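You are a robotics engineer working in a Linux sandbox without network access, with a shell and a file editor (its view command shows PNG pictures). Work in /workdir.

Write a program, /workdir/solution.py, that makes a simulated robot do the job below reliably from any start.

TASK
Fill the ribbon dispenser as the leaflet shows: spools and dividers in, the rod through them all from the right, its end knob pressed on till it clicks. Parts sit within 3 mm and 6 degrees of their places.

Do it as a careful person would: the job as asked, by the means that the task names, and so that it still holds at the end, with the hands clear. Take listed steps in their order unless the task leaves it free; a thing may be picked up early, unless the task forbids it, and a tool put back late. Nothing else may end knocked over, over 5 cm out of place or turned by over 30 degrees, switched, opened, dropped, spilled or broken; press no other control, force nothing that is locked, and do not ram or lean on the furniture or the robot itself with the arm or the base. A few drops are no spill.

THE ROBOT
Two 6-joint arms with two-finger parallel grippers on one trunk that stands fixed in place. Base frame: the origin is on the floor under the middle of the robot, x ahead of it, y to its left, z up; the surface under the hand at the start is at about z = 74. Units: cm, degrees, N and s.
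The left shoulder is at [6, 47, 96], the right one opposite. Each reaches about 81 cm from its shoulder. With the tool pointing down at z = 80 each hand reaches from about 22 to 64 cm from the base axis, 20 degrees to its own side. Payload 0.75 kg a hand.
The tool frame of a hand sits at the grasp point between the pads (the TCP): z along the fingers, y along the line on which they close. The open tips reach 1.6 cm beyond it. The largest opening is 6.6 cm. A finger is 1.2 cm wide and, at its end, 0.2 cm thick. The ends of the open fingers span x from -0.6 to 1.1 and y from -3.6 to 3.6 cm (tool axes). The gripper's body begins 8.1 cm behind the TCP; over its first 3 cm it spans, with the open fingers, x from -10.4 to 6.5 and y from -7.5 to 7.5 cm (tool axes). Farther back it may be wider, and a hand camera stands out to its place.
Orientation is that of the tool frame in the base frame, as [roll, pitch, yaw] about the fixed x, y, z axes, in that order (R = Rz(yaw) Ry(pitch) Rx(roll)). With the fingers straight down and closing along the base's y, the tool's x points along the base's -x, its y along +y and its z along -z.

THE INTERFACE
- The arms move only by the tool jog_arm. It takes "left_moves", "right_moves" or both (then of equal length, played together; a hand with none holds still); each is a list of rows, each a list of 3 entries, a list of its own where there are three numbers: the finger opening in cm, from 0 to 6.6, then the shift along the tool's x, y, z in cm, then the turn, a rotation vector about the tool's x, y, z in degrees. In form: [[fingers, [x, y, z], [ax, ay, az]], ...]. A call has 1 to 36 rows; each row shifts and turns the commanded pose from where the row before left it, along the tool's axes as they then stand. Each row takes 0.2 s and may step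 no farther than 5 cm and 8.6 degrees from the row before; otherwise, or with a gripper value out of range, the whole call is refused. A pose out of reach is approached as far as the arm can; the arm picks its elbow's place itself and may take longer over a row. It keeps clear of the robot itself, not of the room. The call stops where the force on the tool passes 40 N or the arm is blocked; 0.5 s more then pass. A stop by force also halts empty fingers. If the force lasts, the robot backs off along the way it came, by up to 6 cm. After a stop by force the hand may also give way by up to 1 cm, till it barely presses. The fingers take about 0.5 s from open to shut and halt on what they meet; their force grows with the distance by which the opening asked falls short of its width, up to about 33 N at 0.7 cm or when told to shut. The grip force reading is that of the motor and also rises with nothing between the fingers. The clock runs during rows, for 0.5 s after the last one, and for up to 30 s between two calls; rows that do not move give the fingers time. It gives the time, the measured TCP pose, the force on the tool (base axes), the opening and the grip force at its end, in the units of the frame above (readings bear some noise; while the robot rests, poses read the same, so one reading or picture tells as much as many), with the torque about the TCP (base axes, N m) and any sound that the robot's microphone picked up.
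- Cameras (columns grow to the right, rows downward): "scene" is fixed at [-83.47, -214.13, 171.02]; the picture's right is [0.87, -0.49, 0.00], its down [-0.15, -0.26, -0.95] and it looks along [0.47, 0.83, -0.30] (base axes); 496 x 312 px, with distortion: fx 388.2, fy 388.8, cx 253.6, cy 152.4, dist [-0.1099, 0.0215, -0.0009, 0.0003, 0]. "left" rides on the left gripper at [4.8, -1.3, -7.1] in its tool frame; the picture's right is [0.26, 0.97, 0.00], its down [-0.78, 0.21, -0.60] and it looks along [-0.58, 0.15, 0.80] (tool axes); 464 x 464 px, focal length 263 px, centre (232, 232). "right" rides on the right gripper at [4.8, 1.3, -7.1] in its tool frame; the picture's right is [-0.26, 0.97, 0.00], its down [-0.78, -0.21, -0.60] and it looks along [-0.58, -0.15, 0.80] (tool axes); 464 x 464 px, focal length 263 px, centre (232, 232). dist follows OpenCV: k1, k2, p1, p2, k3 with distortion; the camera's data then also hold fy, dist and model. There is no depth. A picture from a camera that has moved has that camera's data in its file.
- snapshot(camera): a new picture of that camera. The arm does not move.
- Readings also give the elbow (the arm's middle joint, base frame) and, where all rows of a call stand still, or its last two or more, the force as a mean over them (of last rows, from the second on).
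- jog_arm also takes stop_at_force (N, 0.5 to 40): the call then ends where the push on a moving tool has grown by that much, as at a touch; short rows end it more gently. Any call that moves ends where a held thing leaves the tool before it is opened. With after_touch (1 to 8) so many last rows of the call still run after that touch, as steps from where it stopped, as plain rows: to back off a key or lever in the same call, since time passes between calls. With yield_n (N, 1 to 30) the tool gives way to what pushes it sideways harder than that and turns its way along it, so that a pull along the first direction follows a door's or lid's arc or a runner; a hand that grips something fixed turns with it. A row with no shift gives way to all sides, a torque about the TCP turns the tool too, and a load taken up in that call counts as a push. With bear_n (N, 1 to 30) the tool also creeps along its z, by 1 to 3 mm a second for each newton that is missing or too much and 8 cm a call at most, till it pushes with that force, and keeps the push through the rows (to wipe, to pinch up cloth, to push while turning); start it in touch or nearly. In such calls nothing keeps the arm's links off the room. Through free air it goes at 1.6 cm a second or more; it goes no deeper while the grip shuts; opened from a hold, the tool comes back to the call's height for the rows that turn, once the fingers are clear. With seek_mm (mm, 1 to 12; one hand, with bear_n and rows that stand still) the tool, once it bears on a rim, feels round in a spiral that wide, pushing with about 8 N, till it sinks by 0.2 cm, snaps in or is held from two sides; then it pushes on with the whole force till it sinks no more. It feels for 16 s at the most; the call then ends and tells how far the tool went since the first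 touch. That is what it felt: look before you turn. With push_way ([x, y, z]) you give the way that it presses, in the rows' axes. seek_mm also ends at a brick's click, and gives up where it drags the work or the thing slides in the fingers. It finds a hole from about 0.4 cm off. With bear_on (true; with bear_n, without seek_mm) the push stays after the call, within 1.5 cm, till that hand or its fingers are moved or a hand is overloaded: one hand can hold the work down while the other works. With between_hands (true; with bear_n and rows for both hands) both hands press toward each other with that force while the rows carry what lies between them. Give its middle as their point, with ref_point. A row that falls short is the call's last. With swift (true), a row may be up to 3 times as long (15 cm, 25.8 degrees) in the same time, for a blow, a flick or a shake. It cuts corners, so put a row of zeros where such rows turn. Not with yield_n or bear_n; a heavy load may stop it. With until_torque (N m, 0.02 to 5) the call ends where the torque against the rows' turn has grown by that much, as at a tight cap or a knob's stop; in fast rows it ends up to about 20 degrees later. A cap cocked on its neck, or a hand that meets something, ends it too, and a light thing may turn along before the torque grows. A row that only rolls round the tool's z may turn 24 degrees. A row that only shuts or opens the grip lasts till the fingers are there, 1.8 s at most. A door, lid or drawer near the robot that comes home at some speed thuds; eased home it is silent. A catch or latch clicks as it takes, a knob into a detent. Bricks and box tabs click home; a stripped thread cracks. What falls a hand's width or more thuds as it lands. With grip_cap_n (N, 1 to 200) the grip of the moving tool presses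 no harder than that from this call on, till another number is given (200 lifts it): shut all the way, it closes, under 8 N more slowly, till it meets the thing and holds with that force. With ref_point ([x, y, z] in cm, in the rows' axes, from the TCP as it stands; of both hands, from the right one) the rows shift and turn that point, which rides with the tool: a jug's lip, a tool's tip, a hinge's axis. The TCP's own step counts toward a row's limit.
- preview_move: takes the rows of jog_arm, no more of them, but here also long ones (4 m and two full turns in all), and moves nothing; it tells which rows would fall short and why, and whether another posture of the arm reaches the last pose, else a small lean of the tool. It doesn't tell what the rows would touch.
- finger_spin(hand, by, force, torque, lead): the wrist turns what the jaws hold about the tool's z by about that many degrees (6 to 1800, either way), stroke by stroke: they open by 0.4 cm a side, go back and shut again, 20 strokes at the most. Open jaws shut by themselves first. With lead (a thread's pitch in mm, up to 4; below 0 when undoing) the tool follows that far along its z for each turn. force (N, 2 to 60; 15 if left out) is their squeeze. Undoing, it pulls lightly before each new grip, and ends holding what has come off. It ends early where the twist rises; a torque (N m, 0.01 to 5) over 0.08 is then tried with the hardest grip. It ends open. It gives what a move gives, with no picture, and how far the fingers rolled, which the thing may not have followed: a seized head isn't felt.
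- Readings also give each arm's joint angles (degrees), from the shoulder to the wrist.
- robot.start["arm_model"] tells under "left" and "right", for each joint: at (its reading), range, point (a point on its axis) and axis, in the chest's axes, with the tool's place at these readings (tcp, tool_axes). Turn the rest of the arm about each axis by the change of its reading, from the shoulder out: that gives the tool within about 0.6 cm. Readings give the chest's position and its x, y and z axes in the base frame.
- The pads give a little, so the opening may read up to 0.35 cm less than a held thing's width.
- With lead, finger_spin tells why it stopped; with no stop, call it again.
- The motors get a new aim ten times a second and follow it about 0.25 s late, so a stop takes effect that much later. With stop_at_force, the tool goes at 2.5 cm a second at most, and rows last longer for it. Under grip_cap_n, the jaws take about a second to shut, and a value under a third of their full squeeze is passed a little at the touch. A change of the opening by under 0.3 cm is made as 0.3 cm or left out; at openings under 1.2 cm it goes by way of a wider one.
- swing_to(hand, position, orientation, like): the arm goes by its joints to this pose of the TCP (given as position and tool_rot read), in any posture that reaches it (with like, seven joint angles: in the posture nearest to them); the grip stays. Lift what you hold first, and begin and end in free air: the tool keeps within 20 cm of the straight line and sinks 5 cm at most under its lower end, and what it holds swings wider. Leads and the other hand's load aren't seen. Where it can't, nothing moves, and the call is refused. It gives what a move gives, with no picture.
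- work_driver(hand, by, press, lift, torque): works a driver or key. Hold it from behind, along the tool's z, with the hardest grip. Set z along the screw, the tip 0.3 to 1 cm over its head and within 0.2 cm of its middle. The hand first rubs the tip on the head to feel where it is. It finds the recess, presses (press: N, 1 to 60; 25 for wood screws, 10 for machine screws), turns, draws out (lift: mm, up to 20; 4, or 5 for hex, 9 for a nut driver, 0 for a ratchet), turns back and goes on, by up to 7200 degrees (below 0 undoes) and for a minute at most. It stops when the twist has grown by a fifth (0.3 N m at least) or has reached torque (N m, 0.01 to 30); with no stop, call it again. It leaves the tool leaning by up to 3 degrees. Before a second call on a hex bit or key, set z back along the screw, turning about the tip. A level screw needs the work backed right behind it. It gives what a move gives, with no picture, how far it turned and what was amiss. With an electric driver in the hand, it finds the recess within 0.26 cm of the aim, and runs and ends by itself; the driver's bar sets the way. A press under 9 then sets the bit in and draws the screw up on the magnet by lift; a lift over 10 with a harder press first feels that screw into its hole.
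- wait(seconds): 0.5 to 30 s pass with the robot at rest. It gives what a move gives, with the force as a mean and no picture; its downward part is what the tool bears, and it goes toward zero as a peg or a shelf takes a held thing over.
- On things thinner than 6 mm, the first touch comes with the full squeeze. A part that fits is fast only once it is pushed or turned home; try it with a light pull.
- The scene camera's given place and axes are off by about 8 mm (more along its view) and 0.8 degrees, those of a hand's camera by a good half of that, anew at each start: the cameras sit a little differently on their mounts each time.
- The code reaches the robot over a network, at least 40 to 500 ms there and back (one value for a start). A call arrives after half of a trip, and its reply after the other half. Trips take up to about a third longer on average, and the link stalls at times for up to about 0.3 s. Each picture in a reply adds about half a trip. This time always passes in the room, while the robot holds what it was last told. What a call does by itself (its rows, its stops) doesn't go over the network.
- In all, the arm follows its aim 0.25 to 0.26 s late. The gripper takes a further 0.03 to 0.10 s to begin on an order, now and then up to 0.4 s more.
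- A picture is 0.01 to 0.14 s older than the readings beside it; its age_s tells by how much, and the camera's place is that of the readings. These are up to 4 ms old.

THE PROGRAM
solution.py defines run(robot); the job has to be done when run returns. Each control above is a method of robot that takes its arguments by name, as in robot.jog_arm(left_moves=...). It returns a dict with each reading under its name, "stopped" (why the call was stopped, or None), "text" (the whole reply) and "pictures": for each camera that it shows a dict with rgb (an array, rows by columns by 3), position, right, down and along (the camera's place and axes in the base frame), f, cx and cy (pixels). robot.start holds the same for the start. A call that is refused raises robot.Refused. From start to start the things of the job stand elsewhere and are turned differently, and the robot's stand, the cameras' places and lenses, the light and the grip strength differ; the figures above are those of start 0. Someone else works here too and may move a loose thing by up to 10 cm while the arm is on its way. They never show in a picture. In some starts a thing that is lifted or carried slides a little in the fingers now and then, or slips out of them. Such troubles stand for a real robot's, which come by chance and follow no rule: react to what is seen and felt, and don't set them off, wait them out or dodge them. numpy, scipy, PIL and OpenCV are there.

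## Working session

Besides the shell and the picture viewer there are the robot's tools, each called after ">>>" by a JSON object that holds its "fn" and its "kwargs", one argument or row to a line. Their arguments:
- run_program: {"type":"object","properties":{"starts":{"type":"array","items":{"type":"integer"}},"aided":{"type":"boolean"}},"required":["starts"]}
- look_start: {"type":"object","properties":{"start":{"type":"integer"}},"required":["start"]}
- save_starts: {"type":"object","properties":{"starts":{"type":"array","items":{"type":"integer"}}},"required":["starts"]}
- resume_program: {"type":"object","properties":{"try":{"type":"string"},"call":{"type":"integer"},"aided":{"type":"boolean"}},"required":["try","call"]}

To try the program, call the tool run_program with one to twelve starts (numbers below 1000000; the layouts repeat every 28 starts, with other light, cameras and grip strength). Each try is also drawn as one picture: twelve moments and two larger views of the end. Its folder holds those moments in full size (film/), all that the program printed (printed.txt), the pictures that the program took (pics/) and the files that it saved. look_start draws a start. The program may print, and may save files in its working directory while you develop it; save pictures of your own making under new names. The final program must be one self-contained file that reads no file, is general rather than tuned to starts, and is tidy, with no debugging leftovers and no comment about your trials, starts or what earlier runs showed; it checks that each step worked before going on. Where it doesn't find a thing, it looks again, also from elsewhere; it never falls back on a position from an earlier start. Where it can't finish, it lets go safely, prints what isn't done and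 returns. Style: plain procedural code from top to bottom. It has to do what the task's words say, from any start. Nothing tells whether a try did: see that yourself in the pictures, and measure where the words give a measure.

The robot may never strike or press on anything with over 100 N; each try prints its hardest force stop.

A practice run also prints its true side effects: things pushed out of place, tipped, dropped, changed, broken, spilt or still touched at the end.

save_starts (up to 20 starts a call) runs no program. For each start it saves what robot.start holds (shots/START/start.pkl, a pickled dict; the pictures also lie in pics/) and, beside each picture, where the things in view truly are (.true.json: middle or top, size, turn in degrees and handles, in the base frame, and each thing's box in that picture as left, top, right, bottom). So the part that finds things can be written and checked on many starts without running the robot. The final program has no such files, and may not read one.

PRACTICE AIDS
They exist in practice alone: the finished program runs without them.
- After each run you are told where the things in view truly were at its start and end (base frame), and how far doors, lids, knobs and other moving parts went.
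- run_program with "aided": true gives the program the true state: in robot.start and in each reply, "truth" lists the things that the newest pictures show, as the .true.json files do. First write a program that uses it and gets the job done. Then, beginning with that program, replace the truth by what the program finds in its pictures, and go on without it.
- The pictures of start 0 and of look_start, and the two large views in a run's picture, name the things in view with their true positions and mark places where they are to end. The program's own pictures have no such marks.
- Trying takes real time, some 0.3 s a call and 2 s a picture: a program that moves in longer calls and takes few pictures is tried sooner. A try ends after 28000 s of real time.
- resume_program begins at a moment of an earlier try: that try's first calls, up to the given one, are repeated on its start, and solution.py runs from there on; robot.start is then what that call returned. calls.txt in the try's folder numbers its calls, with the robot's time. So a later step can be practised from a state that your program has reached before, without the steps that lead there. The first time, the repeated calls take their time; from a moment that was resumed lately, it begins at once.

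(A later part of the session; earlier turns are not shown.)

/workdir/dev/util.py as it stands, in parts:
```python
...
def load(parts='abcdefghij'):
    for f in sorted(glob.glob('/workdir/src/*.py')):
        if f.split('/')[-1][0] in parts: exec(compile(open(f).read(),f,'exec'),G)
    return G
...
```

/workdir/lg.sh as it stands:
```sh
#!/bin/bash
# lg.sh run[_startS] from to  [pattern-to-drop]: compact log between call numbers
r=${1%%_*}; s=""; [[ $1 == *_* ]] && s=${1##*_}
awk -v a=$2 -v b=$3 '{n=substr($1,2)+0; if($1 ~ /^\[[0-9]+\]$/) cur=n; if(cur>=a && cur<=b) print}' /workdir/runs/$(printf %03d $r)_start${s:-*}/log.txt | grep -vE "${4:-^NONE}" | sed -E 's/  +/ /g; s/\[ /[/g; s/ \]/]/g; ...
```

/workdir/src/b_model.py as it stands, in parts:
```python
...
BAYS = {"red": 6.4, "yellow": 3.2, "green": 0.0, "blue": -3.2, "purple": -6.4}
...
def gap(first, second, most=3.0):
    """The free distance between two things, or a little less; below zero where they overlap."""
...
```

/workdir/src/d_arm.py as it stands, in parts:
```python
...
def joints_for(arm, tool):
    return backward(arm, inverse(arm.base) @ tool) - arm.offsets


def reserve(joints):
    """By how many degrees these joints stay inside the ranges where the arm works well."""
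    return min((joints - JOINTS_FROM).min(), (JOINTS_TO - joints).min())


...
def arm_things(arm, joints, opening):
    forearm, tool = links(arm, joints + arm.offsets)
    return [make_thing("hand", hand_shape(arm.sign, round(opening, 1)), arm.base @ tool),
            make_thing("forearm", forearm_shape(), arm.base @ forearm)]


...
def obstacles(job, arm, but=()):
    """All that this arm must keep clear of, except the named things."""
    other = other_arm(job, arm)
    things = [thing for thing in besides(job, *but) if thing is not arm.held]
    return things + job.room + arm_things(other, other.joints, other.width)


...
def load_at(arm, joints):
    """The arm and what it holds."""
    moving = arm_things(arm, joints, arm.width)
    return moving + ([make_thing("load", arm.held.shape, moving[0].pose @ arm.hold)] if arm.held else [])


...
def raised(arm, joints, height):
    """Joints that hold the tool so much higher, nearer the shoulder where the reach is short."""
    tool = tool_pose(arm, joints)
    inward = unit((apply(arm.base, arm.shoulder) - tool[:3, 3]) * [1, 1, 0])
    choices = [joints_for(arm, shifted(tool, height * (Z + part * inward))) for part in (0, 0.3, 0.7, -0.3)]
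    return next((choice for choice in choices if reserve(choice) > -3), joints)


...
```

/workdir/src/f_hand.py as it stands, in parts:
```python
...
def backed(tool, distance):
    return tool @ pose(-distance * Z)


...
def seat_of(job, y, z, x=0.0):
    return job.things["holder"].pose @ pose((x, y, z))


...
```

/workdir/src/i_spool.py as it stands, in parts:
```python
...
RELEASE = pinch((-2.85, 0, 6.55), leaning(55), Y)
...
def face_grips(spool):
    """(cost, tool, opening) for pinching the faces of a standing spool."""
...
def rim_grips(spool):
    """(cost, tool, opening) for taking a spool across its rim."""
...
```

View /workdir/v/a.png

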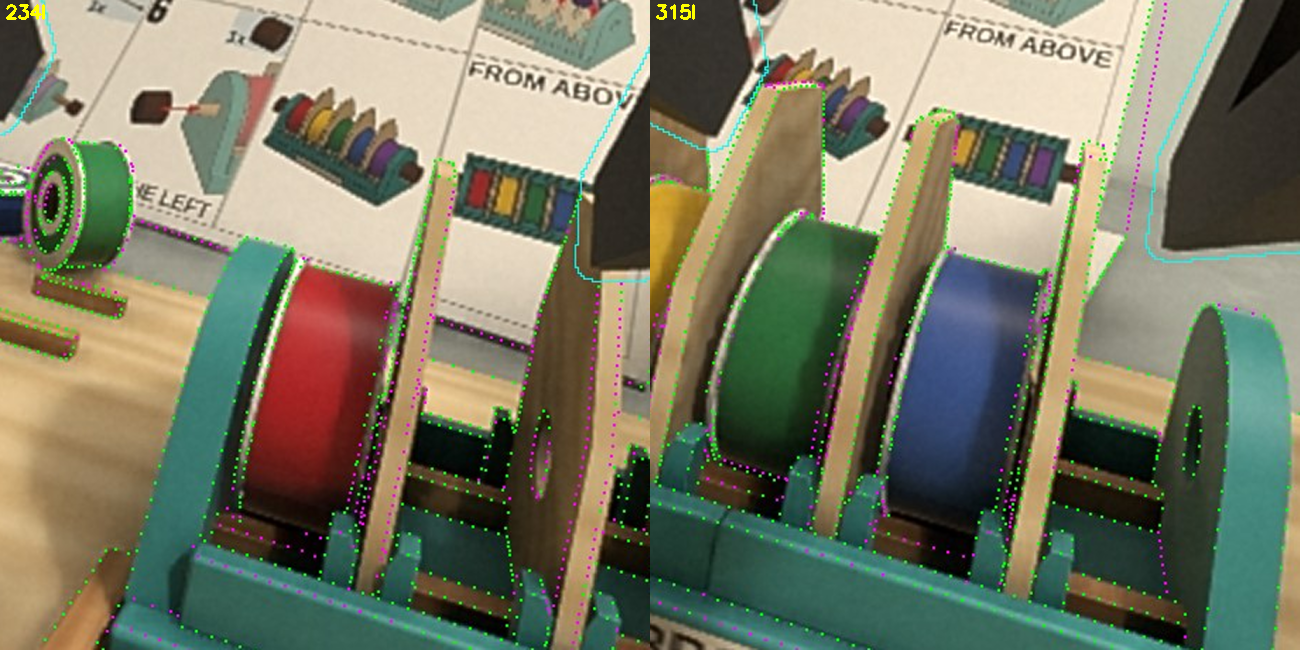

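```bash
cd /workdir && W=260 ./lg.sh 20_39 110 121 'locate holder' | head -40; echo; W=260 ./lg.sh 20_54 156 164 'locate holder' | head -30; grep -n "slipped" runs/*/printed.txt | cut -c1-170
```

```text
[110] right 6 rows w1.85 gf0.0 F[-2.9, -3.0, 2.1] 
[110] move right miss [-0. 0.07 0.06] 0.6 tip [5.99 -23.96 7.]
[111] look 111r share 0.70 sup 215 step [-0.03 -0.01 -0.05] [-0.04 0.01 0.03] tool [5. -23.97 8.25] r[179.1 49.6 179.2]
[111] locate divider 3 True share 0.85 sup 127 step [0.02 0. -0.] [-0.07 -0.02 -0.02] -> [8.74 -24.02 -0.] r[0.1 -0. -0.]
[112] right 6 rows w1.85 gf0.1 F[-1.7, 0.0, 1.2] 
[112] move right miss [0.02 0.21 0.1] 0.2 tip [7.85 -23.81 5.49]
[113] right 2 rows w1.85 gf0.1 F[1.9, 1.4, -0.1] 
[113] move right miss [-0.04 0.13 0.01] 0.3 tip [7.8 -23.9 5.41]
[114] right 2 rows w0.34 gf22.4 F[0.7, 0.2, 0.1] 
[115] right 7 rows w0.34 gf22.0 F[0.3, 0.2, -2.9] 
[115] move right miss [-0.1 -0.06 -0.21] 0.4 tip [7.7 -24.11 8.39] load [8.61 -24.09 2.98] r[0.3 0.3 -0.5]
[116] right 34 rows w0.0 gf17.2 F[1.4, -0.3, 0.9] stopped in row 34 (right hand): the held thing left the tool; the commanded pose is now the measured one ['stopped in row 34 (right hand): the held thing left the tool; the commanded pose is now the measured on
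[116] === checkpoint t116 call 116 real 278 cpu 43 sim 217.9
[116] Trouble: the divider 3 slipped out of the right hand [-8.93 -2.04 8.37] r[0.9 0.6 90.9]
[117] wait {'seconds': 2} 
[118] truth [([-13.8, -9.7, 0.0], -180.0, 91)]
[119] left 2 rows w6.61 gf0.0 F[-1.5, 0.7, -0.3] 
[120] left 22 rows w6.61 gf0.1 F[-2.1, 5.1, -1.3] 
[120] move left miss [-0.12 -0.06 -0.52] 0.9 tip [-18.68 1.45 22.71]
[121] look 121l share 0.80 sup 636 step [0. 0.04 0.01] [-0.03 0.04 -0.06] tool [-18.62 1.46 24.35] r[179.3 9.4 149.6]
[121] === checkpoint t121 call 121 real 283 cpu 44 sim 226.9
[121] Trouble: the divider 3 is not to be seen 
[121] === checkpoint div2 call 121 real 283 cpu 44 sim 226.9

[156] right 7 rows w1.92 gf0.1 F[-2.4, -1.5, 1.0] 
[156] move right miss [0.02 0.16 0.15] 0.5 tip [6.04 -28.4 7.09]
[157] look 157r share 0.71 sup 149 step [-0.02 -0.02 -0.04] [-0.05 0.01 0.] tool [5.07 -28.44 8.35] r[178.8 49.7 179.]
[157] locate divider 4 True share 0.84 sup 122 step [-0.02 0.01 -0.01] [0.01 -0.06 0.] -> [8.75 -28.52 -0.] r[0.3 -0.1 -0.]
[158] right 6 rows w1.92 gf0.2 F[-2.4, -1.3, 1.9] 
[158] move right miss [-0.01 0.11 0.08] 0.3 tip [7.83 -28.43 5.47]
[159] right 2 rows w0.33 gf23.9 F[-3.3, -2.7, 1.9] 
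[160] right 7 rows w0.33 gf24.1 F[0.7, 0.2, -2.8] 
[160] move right miss [-0.01 -0.08 -0.03] 0.3 tip [7.9 -28.55 8.61] load [8.74 -28.49 3.17] r[0.7 -0. -0.6]
[161] right 34 rows w0.0 gf17.9 F[0.2, 0.0, 1.9] stopped in row 34 (right hand): the held thing left the tool; the commanded pose is now the measured one ['stopped in row 34 (right hand): the held thing left the tool; the commanded pose is now the measured one
[161] === checkpoint t161 call 161 real 364 cpu 58 sim 326.1
[161] Trouble: the divider 4 slipped out of the right hand [-8.93 -1.77 8.38] r[0.5 0.1 91.3]
[162] wait {'seconds': 2} 
runs/011_start1/printed.txt:17:    raise Dropped(f"the {thing.name} slipped out of the {arm.side} hand")
runs/011_start1/printed.txt:18:<run_path>.Dropped: the blue slipped out of the left hand
runs/018_start30/printed.txt:1:[132] Trouble: the divider 3 slipped out of the left hand
runs/018_start32/printed.txt:3:[356] Trouble: the purple slipped out of the left hand
runs/020_start39/printed.txt:1:[116] Trouble: the divider 3 slipped out of the right hand [-8.93 -2.04  8.37] r[ 0.9  0.6 90.9]
runs/020_start54/printed.txt:1:[161] Trouble: the divider 4 slipped out of the right hand [-8.93 -1.77  8.38] r[ 0.5  0.1 91.3]
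```

```bash
cd /workdir && ls runs/020_start39/pics | sed -n '1,400p' | grep png | awk -F_ '$1>=112 && $1<=130' | tr '\n' ' '; ls runs/020_start54/pics | grep png | awk -F_ '$1>=158 && $1<=175' | tr '\n' ' '; cat mont.py; sed -n 1,60p dev/util.py
```

```text
115_right.png 116_left.png 122_right.png 123_left.png 126_right.png 127_left.png 164_right.png 165_left.png 168_right.png 169_left.png 175_right.png import cv2,numpy as np,sys,os
# usage: mont.py out cols scale files...
out,cols,sc=sys.argv[1],int(sys.argv[2]),float(sys.argv[3])
ims=[]
for f in sys.argv[4:]:
    im=cv2.imread(f)
    if 'scene' not in f and 'film' not in f and 'noflip' not in f: im=im[::-1,::-1].copy()
    im=cv2.resize(im,None,fx=sc,fy=sc,interpolation=cv2.INTER_CUBIC if sc>=1 else cv2.INTER_AREA)
    cv2.putText(im,os.path.basename(f)[:-4],(5,18),0,0.55,(0,255,255),1)
    ims.append(im)
H=max(i.shape[0] for i in ims);W=max(i.shape[1] for i in ims)
ims=[cv2.copyMakeBorder(i,0,H-i.shape[0],0,W-i.shape[1],0) for i in ims]
while len(ims)%cols: ims.append(np.zeros_like(ims[0]))
cv2.imwrite(out,np.vstack([np.hstack(ims[i:i+cols]) for i in range(0,len(ims),cols)]))
import sys,glob,pickle,json,time
import numpy as np,cv2
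G={}
def load(parts='abcdefghij'):
    for f in sorted(glob.glob('/workdir/src/*.py')):
        if f.split('/')[-1][0] in parts: exec(compile(open(f).read(),f,'exec'),G)
    return G
def overlay(view,things,s=2,others=(),gain=1.25,g=None):
    g=g or G
    im=np.clip(cv2.resize(view.rgb[...,::-1],None,fx=s,fy=s,interpolation=cv2.INTER_CUBIC)*gain,0,255).astype(np.uint8)
    m=cv2.resize(view.free,None,fx=s,fy=s,interpolation=cv2.INTER_NEAREST)
    im[cv2.morphologyEx(m,cv2.MORPH_GRADIENT,np.ones((2,2)))>0]=(255,255,0)
    if things:
        e=g['visible_edges'](view,list(things),list(others))
        if len(e.points)>=4:
            off,sc=g['match_edges'](view,e,2)
            for u,o,c in zip((e.pixels+.5)*s-.5,off,sc):
                u=u.round().astype(int); im[u[1]:u[1]+2,u[0]:u[0]+2]=(0,255,0) if c>.2 and abs(o)<1 else (255,0,255)
    return im[::-1,::-1].copy()
def mont(ims,cols,out='/workdir/v/a.png'):
    H=max(i.shape[0] for i in ims);W=max(i.shape[1] for i in ims)
    ims=[cv2.copyMakeBorder(i,0,H-i.shape[0],0,W-i.shape[1],0) for i in ims]
    while len(ims)%cols: ims.append(np.zeros_like(ims[0]))
    cv2.imwrite(out,np.vstack([np.hstack(ims[i:i+cols]) for i in range(0,len(ims),cols)]))
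def truth(s):
    T={}
    for c in ('scene','left','right'):
        for t in json.load(open(f'/workdir/shots/{s}/pics/000_{c}.true.json'))['things']:
            if t['name']!='spool divider': T[t['name']]=t
    return T
def start_view(s,h='left'):
    d=pickle.load(open(f'/workdir/shots/{s}/start.pkl','rb'));v=G['make_view'](d['pictures'][h])
    _,_,mount,true,share=[o for o in pickle.load(open('/workdir/dev/cams.pkl','rb')) if o[0]==s and o[1]==h][0]
    v.pose=true@mount
    for side in (1,-1):
        for c in G['finger_corners'](side,6.6): G['hide'](v,G['apply'](true,c),3)
    return v,np.array(truth(s)['ribbon holder']['centre'])*[1,1,0]+[0,0,74.9]
```

```bash
cd /workdir && python3 mont.py v/a.png 3 1 runs/020_start39/pics/{116_left,122_right,123_left}.png runs/020_start54/pics/{164_right,165_left,169_left}.png; sed -n 114,126p runs/020_start39/calls.txt | cut -c1-120;  sed -n 160,172p runs/020_start54/calls.txt | cut -c1-100
```

```text
114 208.2 s jog_arm
115 210.2 s jog_arm
116 217.9 s jog_arm
117 220.4 s wait
118 220.5 s snapshot
119 221.9 s jog_arm
120 226.9 s jog_arm
121 227.0 s snapshot
122 232.4 s jog_arm
123 233.6 s jog_arm
124 240.0 s jog_arm
125 240.0 s snapshot
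126 242.4 s jog_arm
160 318.4 s jog_arm
161 326.1 s jog_arm
162 328.7 s wait
163 328.9 s snapshot
164 329.1 s snapshot
165 329.3 s snapshot
166 330.8 s jog_arm
167 336.5 s jog_arm
168 336.7 s snapshot
169 343.2 s jog_arm
170 350.2 s jog_arm
171 356.9 s jog_arm
172 357.1 s snapshot
```

View /workdir/v/a.png

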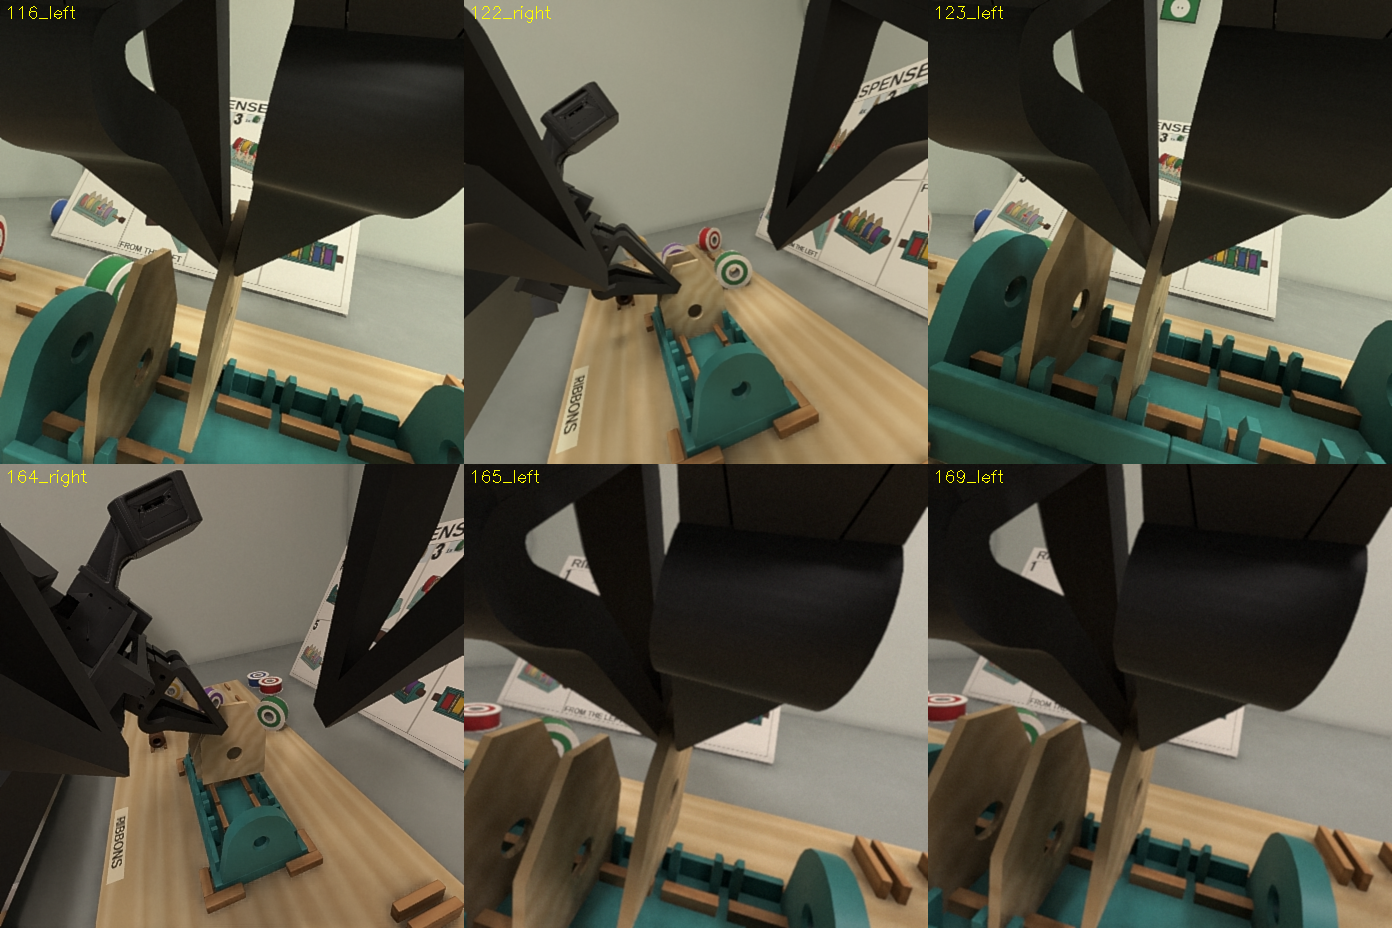

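```bash
cd /workdir && python3 - <<'E'
import cv2,numpy as np
a=cv2.imread('runs/020_start39/o121l.jpg');b=cv2.imread('runs/020_start54/o168l.jpg')
cv2.imwrite('v/a.png',cv2.resize(np.hstack([a,b]),None,fx=.8,fy=.8,interpolation=cv2.INTER_AREA))
E
```

```text
(no output)
```

View /workdir/v/a.png

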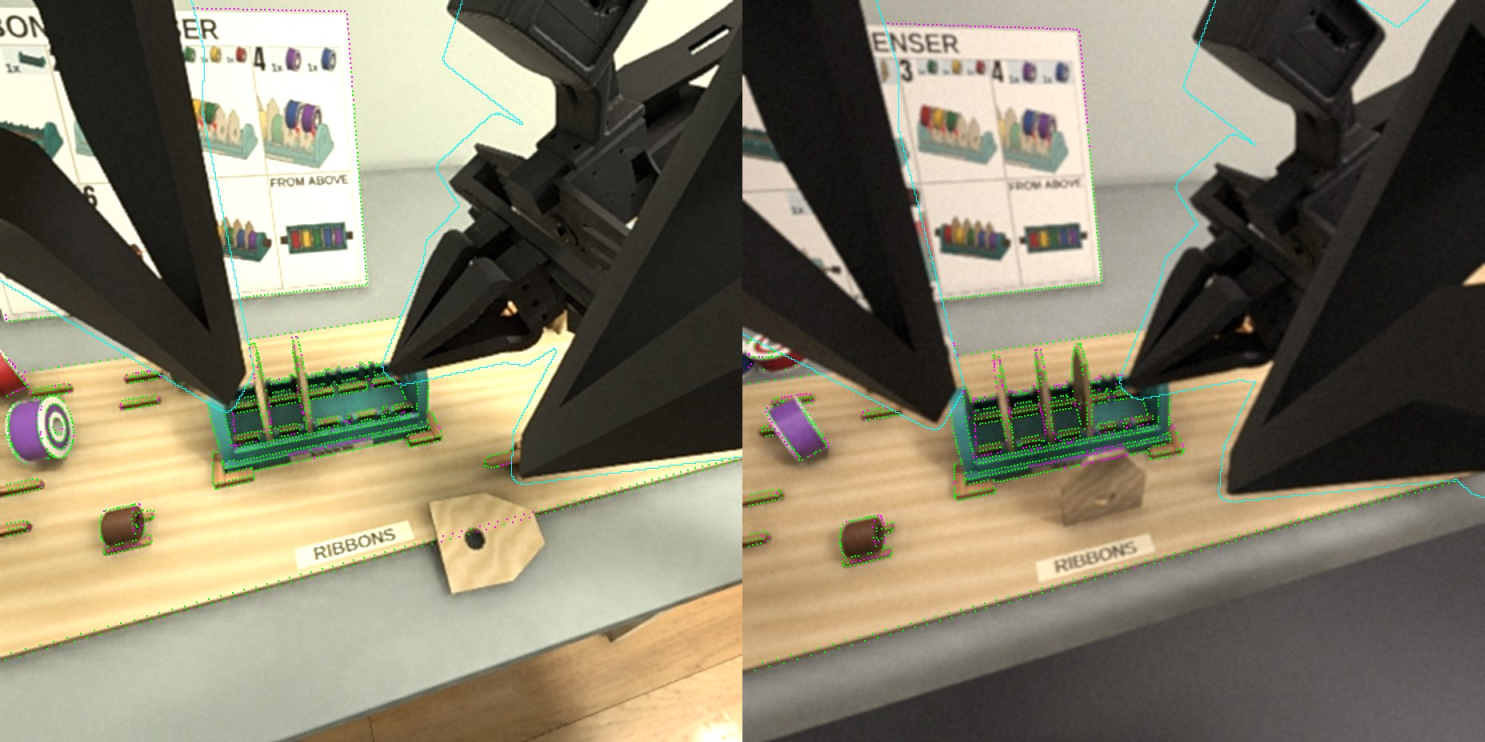

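```bash
cd /workdir && W=175 ./lg.sh 20_46 280 335 'locate holder|locate divider|rows w' | head -70; cat dev/r2.py | head -30
```

```text
[280] move left miss [-0.27 -0.45 0.42] 0.4 tip [-4.86 -6.74 8.24] load [-3.69 -6.83 7.42] r[-1.3 -45.4 -0.1]
[281] move left miss [-0.24 -0.52 0.41] 0.7 tip [-4.82 -6.81 8.23] load [-3.65 -6.9 7.41] r[-1.6 -45.7 -0.1]
[282] move left miss [-0.25 -0.51 0.38] 1.0 tip [-4.83 -6.8 8.2] load [-3.66 -6.9 7.39] r[-1.8 -46. -0.]
[283] move left miss [-0.32 -0.48 0.32] 0.9 tip [-4.9 -6.77 8.13] load [-3.73 -6.86 7.32] r[-1.4 -45.8 -0.5]
[284] move left miss [-1.31 -1.34 1.22] 2.0 tip [-4.1 -7.64 7.78] load [-2.92 -7.76 6.97] r[-2.3 -46.1 -0.6]
[285] move left miss [-1.53 -1.35 0.82] 2.0 tip [-4.31 -7.65 7.37] load [-3.14 -7.77 6.55] r[-2.3 -45.4 -0.8]
[286] move left miss [-1.58 -1.38 0.4] 2.0 tip [-4.36 -7.67 6.96] load [-3.2 -7.79 6.13] r[-1.6 -45.4 -1.5]
[287] move left miss [-1.68 -1.29 0.06] 2.1 tip [-4.46 -7.58 6.62] load [-3.3 -7.7 5.79] r[-1.4 -45.1 -1.8]
[289] move left miss [1.29 1.29 -0.86] 1.9 tip [-3.9 -3.72 8.14]
[291] look 291l share 0.67 sup 218 step [-0.65 -0.37 0.84] [-0.39 -0.02 -0.39] tool [-6.15 -3.4 9.24] r[178.6 53.7 -177.5]
[291] locate purple False share 0.17 sup 21 step [-0.08 -0.35 -0.07] [1.2 0.02 0.23] -> [0.06 -6.41 3.9] r[0. 0. -0.1]
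[291] === checkpoint t291 call 291 real 677 cpu 102 sim 631.8
[291] Trouble: the purple spool does not sit in its bay 
[293] move left miss [0.97 0.81 -0.57] 1.9 tip [-8.52 -2.01 22.63]
[294] look 294l share 0.75 sup 618 step [-0.04 -0.01 0.05] [-0.05 -0.09 -0.34] tool [-8.46 -2. 24.29] r[179.9 9.4 151.5]
[294] find_spool purple True [-8.04 -2.33 1.19] r[89.8 0.2 1.2]
[296] move left miss [0.36 0.29 -0.01] 0.5 tip [-10.89 -1.18 4.68]
[297] look 297l share 0.68 sup 273 step [-0.08 -0.04 0.02] [0.04 -0.08 0.02] tool [-11.78 -0.93 6.03] r[179.7 44.9 165.2]
[297] locate purple True share 0.68 sup 210 step [-0.11 -0.01 -0.03] [0.28 0.2 -0.23] -> [-8.15 -2.34 1.16] r[90.1 0.4 1.]
[298] move left miss [0.29 0.16 -0.05] 0.3 tip [-8.95 -1.88 2.42]
[299] move left miss [-0.17 -0.1 -0.07] 0.1 tip [-9.41 -2.15 2.4]
[300] look 300l share 0.68 sup 190 step [-0.04 -0.01 0.02] [0.02 0.02 0.07] tool [-10.29 -1.91 3.73] r[179.8 44.7 164.4]
[300] locate purple True share 0.64 sup 196 step [0.07 -0.01 -0.06] [-0.12 -0.53 0.21] -> [-8.08 -2.34 1.1] r[90. -0.2 1.2]
[301] move left miss [0.23 0.08 0.06] 0.2 tip [-7.3 -2.41 0.77]
[302] move left miss [-0.04 -0.07 0.06] 0.4 tip [-7.57 -2.56 0.77]
[304] move left miss [-0.1 0.05 -0.11] 0.5 tip [-7.71 -2.47 3.64] load [-8.19 -2.34 4.] r[90.6 0.2 1.3]
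[305] look 305l share 0.74 sup 164 step [-0.01 0.03 0.01] [-0.07 -0.02 -0.05] tool [-8.54 -2.24 4.98] r[179.3 44.9 164.4]
[305] locate purple True share 0.66 sup 162 step [0. -0.02 0.01] [-0.02 0.06 -0.07] -> [-8.16 -2.35 3.97] r[90.5 0.2 1.3]
[307] move left miss [-0.05 -0.26 -0.12] 0.6 tip [-3.07 23.39 5.58] load [-3.05 23.75 6.08] r[-0.4 0.4 0.2]
[308] look 308l share 0.66 sup 190 step [-0.07 0.1 -0.08] [0.44 -0.09 -0.14] tool [-2.96 24.71 6.46] r[179.2 -45.2 -89.5]
[308] locate purple True share 0.64 sup 165 step [0.01 -0.01 0.01] [0.07 -0.03 -0.12] -> [-2.94 23.67 6.06] r[-0.4 0.6 0.1]
[309] move left miss [-0.17 -0.17 -0.03] 0.7 tip [-3.2 23.5 2.97] load [-3.17 23.83 3.47] r[0.1 0.7 -0.1]
[310] move left miss [-0.06 -0.12 0.07] 0.3 tip [-3.08 23.55 2.27] load [-3.06 23.88 2.77] r[0. -0. -0.3]
[312] move left miss [0.04 -0.01 0.06] 0.5 tip [-3. 27.07 5.79]
[313] look 313l share 0.68 sup 183 step [-0.01 0.01 -0.05] [0.23 -0.01 -0.01] tool [-2.92 28.4 6.7] r[-179.5 -44.5 -91.]
[313] locate purple True share 0.63 sup 194 step [0.06 0.02 0.02] [-0.55 0.04 -0.14] -> [-3. 23.9 2.78] r[-0.5 0. -0.4]
[315] move left miss [0.29 -0.09 0.37] 0.9 tip [-3.93 23.81 10.1]
[316] look 316l share 0.75 sup 218 step [0.06 -0.07 0.03] [0.15 0.07 -0.01] tool [-3.85 23.83 11.71] r[-179.9 10.8 179.3]
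[316] locate purple True share 0.72 sup 150 step [-0.05 0.13 0.] [1.28 0.14 0.37] -> [-3.05 24.03 2.79] r[0.8 0.2 -0.]
[317] move left miss [0.07 0.06 -0.1] 0.4 tip [-3.66 24. 6.58]
[318] look 318l share 0.71 sup 165 step [0.04 -0.05 0.03] [0.1 0.04 0.] tool [-3.58 23.98 8.2] r[178.6 10.3 179.5]
[318] locate purple True share 0.71 sup 139 step [-0.08 -0.05 0.02] [-0.49 0.04 0.09] -> [-3.13 23.98 2.81] r[0.3 0.2 0.1]
[319] move left miss [-0.04 0.15 -0.17] 0.4 tip [-3.44 24.11 4.16]
[320] move left miss [0.06 -0.07 0.1] 0.3 tip [-3.33 23.89 4.44]
[322] move left miss [0.07 -0.06 0.14] 0.5 tip [-3.12 23.71 7.74] load [-3.05 23.72 5.95] r[0.2 -0.2 0.1]
[323] move left miss [0.09 -0.14 -0.1] 0.9 tip [-6.97 -6.54 9.43] load [-5.66 -6.54 8.21] r[0.3 -45.1 -0.7]
[324] look 324l share 0.76 sup 463 step [0.02 0.03 -0.02] [0.1 -0.03 0.01] tool [-8.06 -6.52 10.58] r[179.6 55.8 179.3]
[324] locate purple True share 0.61 sup 81 step [-0.1 -0.06 -0.1] [0.04 -0.48 -0.67] -> [-5.63 -6.6 8.34] r[-0.5 -45.6 0.3]
[325] move left miss [0.29 0.27 -0.13] 0.6 tip [-6.37 -5.97 9.3] load [-5.1 -6.03 8.21] r[-0.6 -44.5 1.]
[326] move left miss [-0.28 -0.1 -0.19] 0.4 tip [-6.94 -6.35 9.24] load [-5.67 -6.42 8.16] r[-0.5 -44.7 0.2]
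[327] move left miss [0.09 0.14 -0.15] 0.2 tip [-6.57 -6.11 9.29] load [-5.3 -6.18 8.2] r[-0.7 -44.7 0.7]
[328] move left miss [-0.11 -0.14 0.07] 0.2 tip [-6.77 -6.38 9.51] load [-5.5 -6.46 8.42] r[-1. -44.8 0.8]
[329] move left miss [0.14 0.08 0.09] 0.1 tip [-4.39 -6.18 8.03] load [-3.12 -6.25 6.95] r[-0.9 -44.8 0.8]
[330] move left miss [0.03 -0.05 0.] 0.1 tip [-2.7 -6.31 6.68] load [-1.42 -6.38 5.6] r[-0.8 -44.8 0.7]
[332] move left miss [-0.12 -0.16 -0.05] 0.4 tip [-6.89 -6.46 9.51]
[334] look 334l share 0.76 sup 448 step [-0.02 0.01 0.01] [0.06 -0.07 -0.01] tool [-8.01 -6.35 10.61] r[-179.6 54.9 -180.]
[334] locate purple True share 0.74 sup 108 step [-0.08 0.28 -0.05] [-0.46 -0. 0.09] -> [-0.06 -6.13 3.85] r[-0.5 0. -0.2]
[334] === checkpoint t334 call 334 real 770 cpu 118 sim 733.3
[334] Trouble: the purple spool cannot be gripped in its bay 
[334] === checkpoint t334 call 334 real 770 cpu 118 sim 733.3
[334] Trouble: the purple spool cannot be gripped in its bay 
[334] === checkpoint t334 call 334 real 770 cpu 118 sim 733.3
[334] Trouble: the purple spool cannot be gripped in its bay 
[334] === checkpoint purple call 334 real 770 cpu 118 sim 733.3
from r1 import *
import util
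def setup(s):
    T=truth(s);O=np.array(T['ribbon holder']['centre'])*[1,1,0]+[0,0,74.9]
    job=mk(O[0],O[1])
    for n in range(4): job.things[f'divider {n+1}'].pose=pose((0,SLOTS[n],1.2))
    for c in BAYS:
        t=T.get(c+' satin spool')
        if t is None: continue
        flat=np.diff(t['foot_top_z'])[0]<3
        job.things[c]=make_thing(c,spool_shape(c),pose(t['centre']-O,turn(X,90) if flat else turn(Z,t['yaw']-90)))
    L=T.get('leaflet',dict(centre=[LEAF.get(s,(40,0))[0]+O[0],LEAF.get(s,(40,0))[1]+O[1],0],yaw=-90))
    R=turn(Z,L['yaw']+90);job.things['leaflet']=make_thing('leaflet',leaflet_shape(),pose((L['centre']-O)*[1,1,0]-R@[9.65,0,0]+[0,0,-.9],R))
    job.left.joints=joints_for(job.left,pose((0,0,9))@DIVIDER_GRIP);job.right.joints=joints_for(job.right,pinch((-6,-30,18),-Z,Y))
    return job
LEAF={}
if __name__=='__main__':
  for s in range(28):
    job=setup(s);msg=f'{s:2d}';t0=time.time()
    for c in BAYS:
        if c not in job.things: continue
        sp=job.things[c];g=[] if lies_flat(sp) else best_grips(job,job.left,sp,face_grips(sp));k='face'
        if not g: g=best_grips(job,job.left,sp,rim_grips(sp));k='FLAT' if lies_flat(sp) else 'RIM '
        msg+=f' | {c[0]} {k} {len(g):3d} '+(f'{g[0][0]:.1f} t{angle_between(g[0][1][:3,2],-Z):2.0f} o{g[0][2]}' if g else '!!!!')
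        sp.pose=pose((0,BAYS[c],3.9))
    print(msg,'%.1f'%(time.time()-t0),'L' if 'leaflet' in truth(s) else '')
```

```bash
cd /workdir && cat > dev/ck.py <<'E'
import sys,pickle,time
sys.path.insert(0,'/workdir/dev')
import util
G=util.load('abcdefghijk');globals().update(G)
np.set_printoptions(suppress=True,linewidth=200,precision=2)
def p6(P): return f"{P[:3,3]} r{(Rotation.from_matrix(P[:3,:3]).as_euler('xyz',degrees=True)).round(1)}"
def ck(path):
    return pickle.load(open('/workdir/runs/'+path,'rb'))[0]
def why(job,arm,tool,opening,but=()):
    out=[]
    for d in (0,2,5.5):
        j=joints_for(arm,backed(tool,d))
        g=min((gap(a,b),a.name,b.name) for a in arm_things(arm,j,opening) for b in obstacles(job,arm,but))
        out.append(f"res {reserve(j):.0f} {g[0]:.2f} {g[1]}-{g[2]}")
    return ' | '.join(out)
E
cat > dev/q1.py <<'E'
from ck import *
job=ck('020_start39/ck_t221.pkl');s=job.things['blue'];L=job.left
print(p6(s.pose),p6(job.things['leaflet'].pose))
for c,t,o in list(face_grips(s))[::2]:
    j=joints_for(L,t)
    if reserve(j)>-12: print('face',round(c,2),p6(t),why(job,L,t,o,['blue']))
for c,t,o in list(rim_grips(s))[::2]:
    j=joints_for(L,t)
    if reserve(j)>-5: print('rim',round(c,2),p6(t),why(job,L,t,o,['blue']))
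job=ck('020_start41/ck_t202.pkl');L=job.left
print(p6(job.things['leaflet'].pose),{c:p6(job.things[c].pose) for c in BAYS})
print(L.joints,[(round(gap(a,b),2),a.name,b.name) for a in load_at(L,L.joints) for b in obstacles(job,L) if gap(a,b)<3])
for h in (5,10,17):
    j=raised(L,L.joints,h);print(h,j,[(round(gap(a,b),2),a.name,b.name) for a in load_at(L,j) for b in obstacles(job,L) if gap(a,b)<3])
j=joints_for(L,seat_of(job,6.4,0)@backed(RELEASE,5.2));print(j,[(round(gap(a,b),2),a.name,b.name) for a in load_at(L,j) for b in obstacles(job,L) if gap(a,b)<3])
E
cd dev && python3 q1.py
```

```text
[28.97 34.8   1.58] r[-0.1  0.   1.1] [22.32 11.01 -0.9 ] r[ 0.   0.  -2.4]
face 0.2 [27.68 34.78  4.47] r[ 180.    30.  -178.9] res 2 -0.74 hand-leaflet | res 7 -0.07 hand-leaflet | res 14 1.26 hand-leaflet
face 0.3 [27.19 34.77  4.2 ] r[ 180.    40.  -178.9] res 9 -0.65 hand-leaflet | res 9 0.13 hand-leaflet | res 8 1.77 hand-leaflet
face 0.4 [26.77 34.76  3.85] r[ 180.    50.  -178.9] res -6 -0.48 hand-leaflet | res -6 0.26 hand-leaflet | res -7 2.21 hand-leaflet
face 0.6 [26.34 34.75  3.35] r[-180.   -50.     1.1] res -6 -0.45 hand-leaflet | res -7 0.28 hand-leaflet | res -7 2.21 hand-leaflet
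face 0.5 [26.69 34.76  3.78] r[-180.   -40.     1.1] res 8 -0.54 hand-leaflet | res 7 0.18 hand-leaflet | res 6 1.67 hand-leaflet
face 0.4 [27.11 34.77  4.14] r[-180.   -30.     1.1] res 0 -0.65 hand-leaflet | res 1 -0.03 hand-leaflet | res 1 1.26 hand-leaflet
rim 0.75 [28.58 35.32  2.23] r[-149.1  -13.   -96.5] res -4 0.06 hand-room | res 2 1.74 hand-room | res 10 3.00 forearm-board
rim 0.6 [28.56 35.13  2.27] r[-150.    -0.   -88.9] res -4 0.06 hand-room | res 2 0.45 hand-leaflet | res 10 1.05 hand-leaflet
rim 0.6 [28.57 34.47  2.27] r[150.    0.   91.1] res -5 -0.08 hand-leaflet | res 1 -0.00 hand-leaflet | res 10 0.83 hand-leaflet
rim 0.75 [28.51 34.68  2.37] r[149.1  13.   83.5] res -3 0.06 hand-room | res 2 1.74 hand-room | res 10 2.82 hand-leaflet
[24.68 -1.83 -0.9 ] r[-0.   0.   6.2] {'red': '[22.73 20.27  4.08] r[-0.1  0.7  5.1]', 'yellow': '[-2.92 28.43  2.54] r[-0.6  0.  70.2]', 'green': '[12.49  5.9   2.48] r[  0.6  -0.  120.4]', 'blue': '[ 0.57 27.63  2.58] r[-0.3 -0.  14.6]', 'purple': '[ 2.65 23.61  2.51] r[ -0.9  -0.1 120.6]'}
[ 26.94  48.26  65.84 -23.41  44.2   42.42] [(np.float64(2.21), 'hand', 'leaflet'), (np.float64(0.03), 'load', 'leaflet'), (np.float64(2.49), 'load', 'room')]
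5 [ 26.95  44.14  63.53 -21.19  50.21  39.24] [(np.float64(1.43), 'load', 'leaflet')]
10 [ 26.96  41.23  59.07 -19.36  57.19  36.25] []
17 [ 26.98  39.91  48.03 -17.42  69.02  32.18] []
[ 72.69  27.49 111.95 -77.96  54.52 126.7 ] [(np.float64(2.46), 'load', 'holder'), (np.float64(1.35), 'load', 'divider 1')]
```

```bash
cd /workdir && W=200 ./lg.sh 20_46 272 292 'locate divider' | head -60; grep -E "^46|start 46" all_truth.txt | head -3; head -c 600 all_truth.txt
```

```text
[272] left 6 rows w3.83 gf0.1 F[-3.6, 2.4, 1.6] 
[272] move left miss [0.04 -0.2 0.05] 0.3 tip [-3.3 23.88 4.35]
[273] left 2 rows w3.83 gf0.0 F[4.7, -2.7, -1.0] 
[273] move left miss [-0.03 -0.02 -0.07] 0.4 tip [-3.37 24.06 4.23]
[274] left 2 rows w2.15 gf20.5 F[2.9, -1.3, -0.1] 
[275] left 6 rows w2.15 gf20.6 F[-0.2, 0.7, -3.0] 
[275] move left miss [-0.01 -0.03 0.14] 0.3 tip [-3.33 24.15 7.41] load [-3.11 24.21 5.91] r[1.9 1.3 0.8]
[276] left 30 rows w2.15 gf21.2 F[1.1, -1.3, 1.4] 
[276] move left miss [0.13 -0.06 -0.08] 0.9 tip [-6.91 -6.46 9.45] load [-5.67 -6.45 8.59] r[0.5 -45.8 -0.5]
[277] look 277l share 0.75 sup 452 step [0.01 0.01 0.05] [-0.04 0.02 -0.01] tool [-8.03 -6.49 10.61] r[179.5 55.9 179.3]
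[277] locate holder True share 0.70 sup 235 step [0. -0. -0.] [0. 0. -0.02] -> [0.07 -0.01 -0.] r[0. 0. -0.1]
[277] locate purple True share 0.69 sup 91 step [0.01 -0.05 -0.08] [0.95 -0.36 -0.33] -> [-5.71 -6.56 8.63] r[-0.7 -46.2 -0.4]
[278] left 2 rows w2.15 gf21.1 F[1.6, -4.0, -3.1] 
[278] move left miss [0.16 0.08 -0.15] 0.3 tip [-6.55 -6.21 9.16] load [-5.39 -6.28 8.33] r[-0.9 -45.2 -0.1]
[279] left 2 rows w2.15 gf20.8 F[1.6, -3.3, -2.6] 
[279] move left miss [0.03 0.01 -0.12] 0.3 tip [-6.68 -6.28 9.19] load [-5.52 -6.35 8.36] r[-0.9 -45.1 -0.]
[280] left 9 rows w2.15 gf21.2 F[-5.6, 8.1, 4.7] 
[280] move left miss [-0.27 -0.45 0.42] 0.4 tip [-4.86 -6.74 8.24] load [-3.69 -6.83 7.42] r[-1.3 -45.4 -0.1]
[281] left 2 rows w2.15 gf21.1 F[-2.0, -1.5, 4.5] 
[281] move left miss [-0.24 -0.52 0.41] 0.7 tip [-4.82 -6.81 8.23] load [-3.65 -6.9 7.41] r[-1.6 -45.7 -0.1]
[282] left 2 rows w2.15 gf20.9 F[-1.7, -5.1, 5.0] 
[282] move left miss [-0.25 -0.51 0.38] 1.0 tip [-4.83 -6.8 8.2] load [-3.66 -6.9 7.39] r[-1.8 -46. -0.]
[283] left 2 rows w2.15 gf21.1 F[-1.0, -6.2, 4.1] 
[283] move left miss [-0.32 -0.48 0.32] 0.9 tip [-4.9 -6.77 8.13] load [-3.73 -6.86 7.32] r[-1.4 -45.8 -0.5]
[284] left 9 rows w2.15 gf21.1 F[-12.8, 9.8, 11.6] 
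[284] move left miss [-1.31 -1.34 1.22] 2.0 tip [-4.1 -7.64 7.78] load [-2.92 -7.76 6.97] r[-2.3 -46.1 -0.6]
[285] left 8 rows w2.15 gf21.3 F[-9.0, 2.5, 10.6] 
[285] move left miss [-1.53 -1.35 0.82] 2.0 tip [-4.31 -7.65 7.37] load [-3.14 -7.77 6.55] r[-2.3 -45.4 -0.8]
[286] left 8 rows w2.15 gf21.2 F[-11.5, 5.7, 9.3] 
[286] move left miss [-1.58 -1.38 0.4] 2.0 tip [-4.36 -7.67 6.96] load [-3.2 -7.79 6.13] r[-1.6 -45.4 -1.5]
[287] left 8 rows w2.13 gf21.3 F[-8.6, 3.9, 7.1] 
[287] move left miss [-1.68 -1.29 0.06] 2.1 tip [-4.46 -7.58 6.62] load [-3.3 -7.7 5.79] r[-1.4 -45.1 -1.8]
[288] left 2 rows w3.03 gf0.1 F[-0.4, -1.0, 2.1] 
[289] left 7 rows w3.03 gf0.0 F[3.6, -6.8, -2.9] 
[289] move left miss [1.29 1.29 -0.86] 1.9 tip [-3.9 -3.72 8.14]
[290] left 2 rows w5.03 gf0.1 F[0.8, -3.6, -2.6] 
[291] look 291l share 0.67 sup 218 step [-0.65 -0.37 0.84] [-0.39 -0.02 -0.39] tool [-6.15 -3.4 9.24] r[178.6 53.7 -177.5]
[291] locate holder True share 0.69 sup 239 step [-0.01 0. -0.] [0. 0. 0.01] -> [0.07 -0.01 -0.] r[0. 0. -0.1]
[291] locate purple False share 0.17 sup 21 step [-0.08 -0.35 -0.07] [1.2 0.02 0.23] -> [0.06 -6.41 3.9] r[0. 0. -0.1]
[291] === checkpoint t291 call 291 real 677 cpu 102 sim 631.8
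[291] Trouble: the purple spool does not sit in its bay 
[292] left 2 rows w6.6 gf0.2 F[2.3, -6.7, -3.0] 
== 0 [39.47, 37.75, 104.78] [34.58, -6.44, 99.07] [179.8, -1.1, 180.0] [0.0, 0.02, 96.0]
    red satin spool [57.9, 38.8, 76.5] [2.2, 5.0, 5.0] 104.0 8
    yellow satin spool [38.7, 40.8, 77.6] [2.2, 5.0, 5.0] -90.0 0
    green satin spool [60.3, 30.9, 76.5] [2.2, 5.0, 5.0] 167.0 8
    blue satin spool [54.2, 44.0, 77.4] [2.2, 5.0, 5.0] 61.0 2
    purple satin spool [36.8, 37.1, 77.4] [2.2, 5.0, 5.0] 7.0 35
    spool divider [50.5, -6.2, 78.8] [0.4, 6.2, 7.8] -90.0 0
    spool divider [50.5, -10.7, 78.8] [0.4, 6.2, 7.8] -90.0 0
    spool divider [50.5, -15.2, 78.8] [0.4, 6.2, 7.8] -90.0 0
    
```

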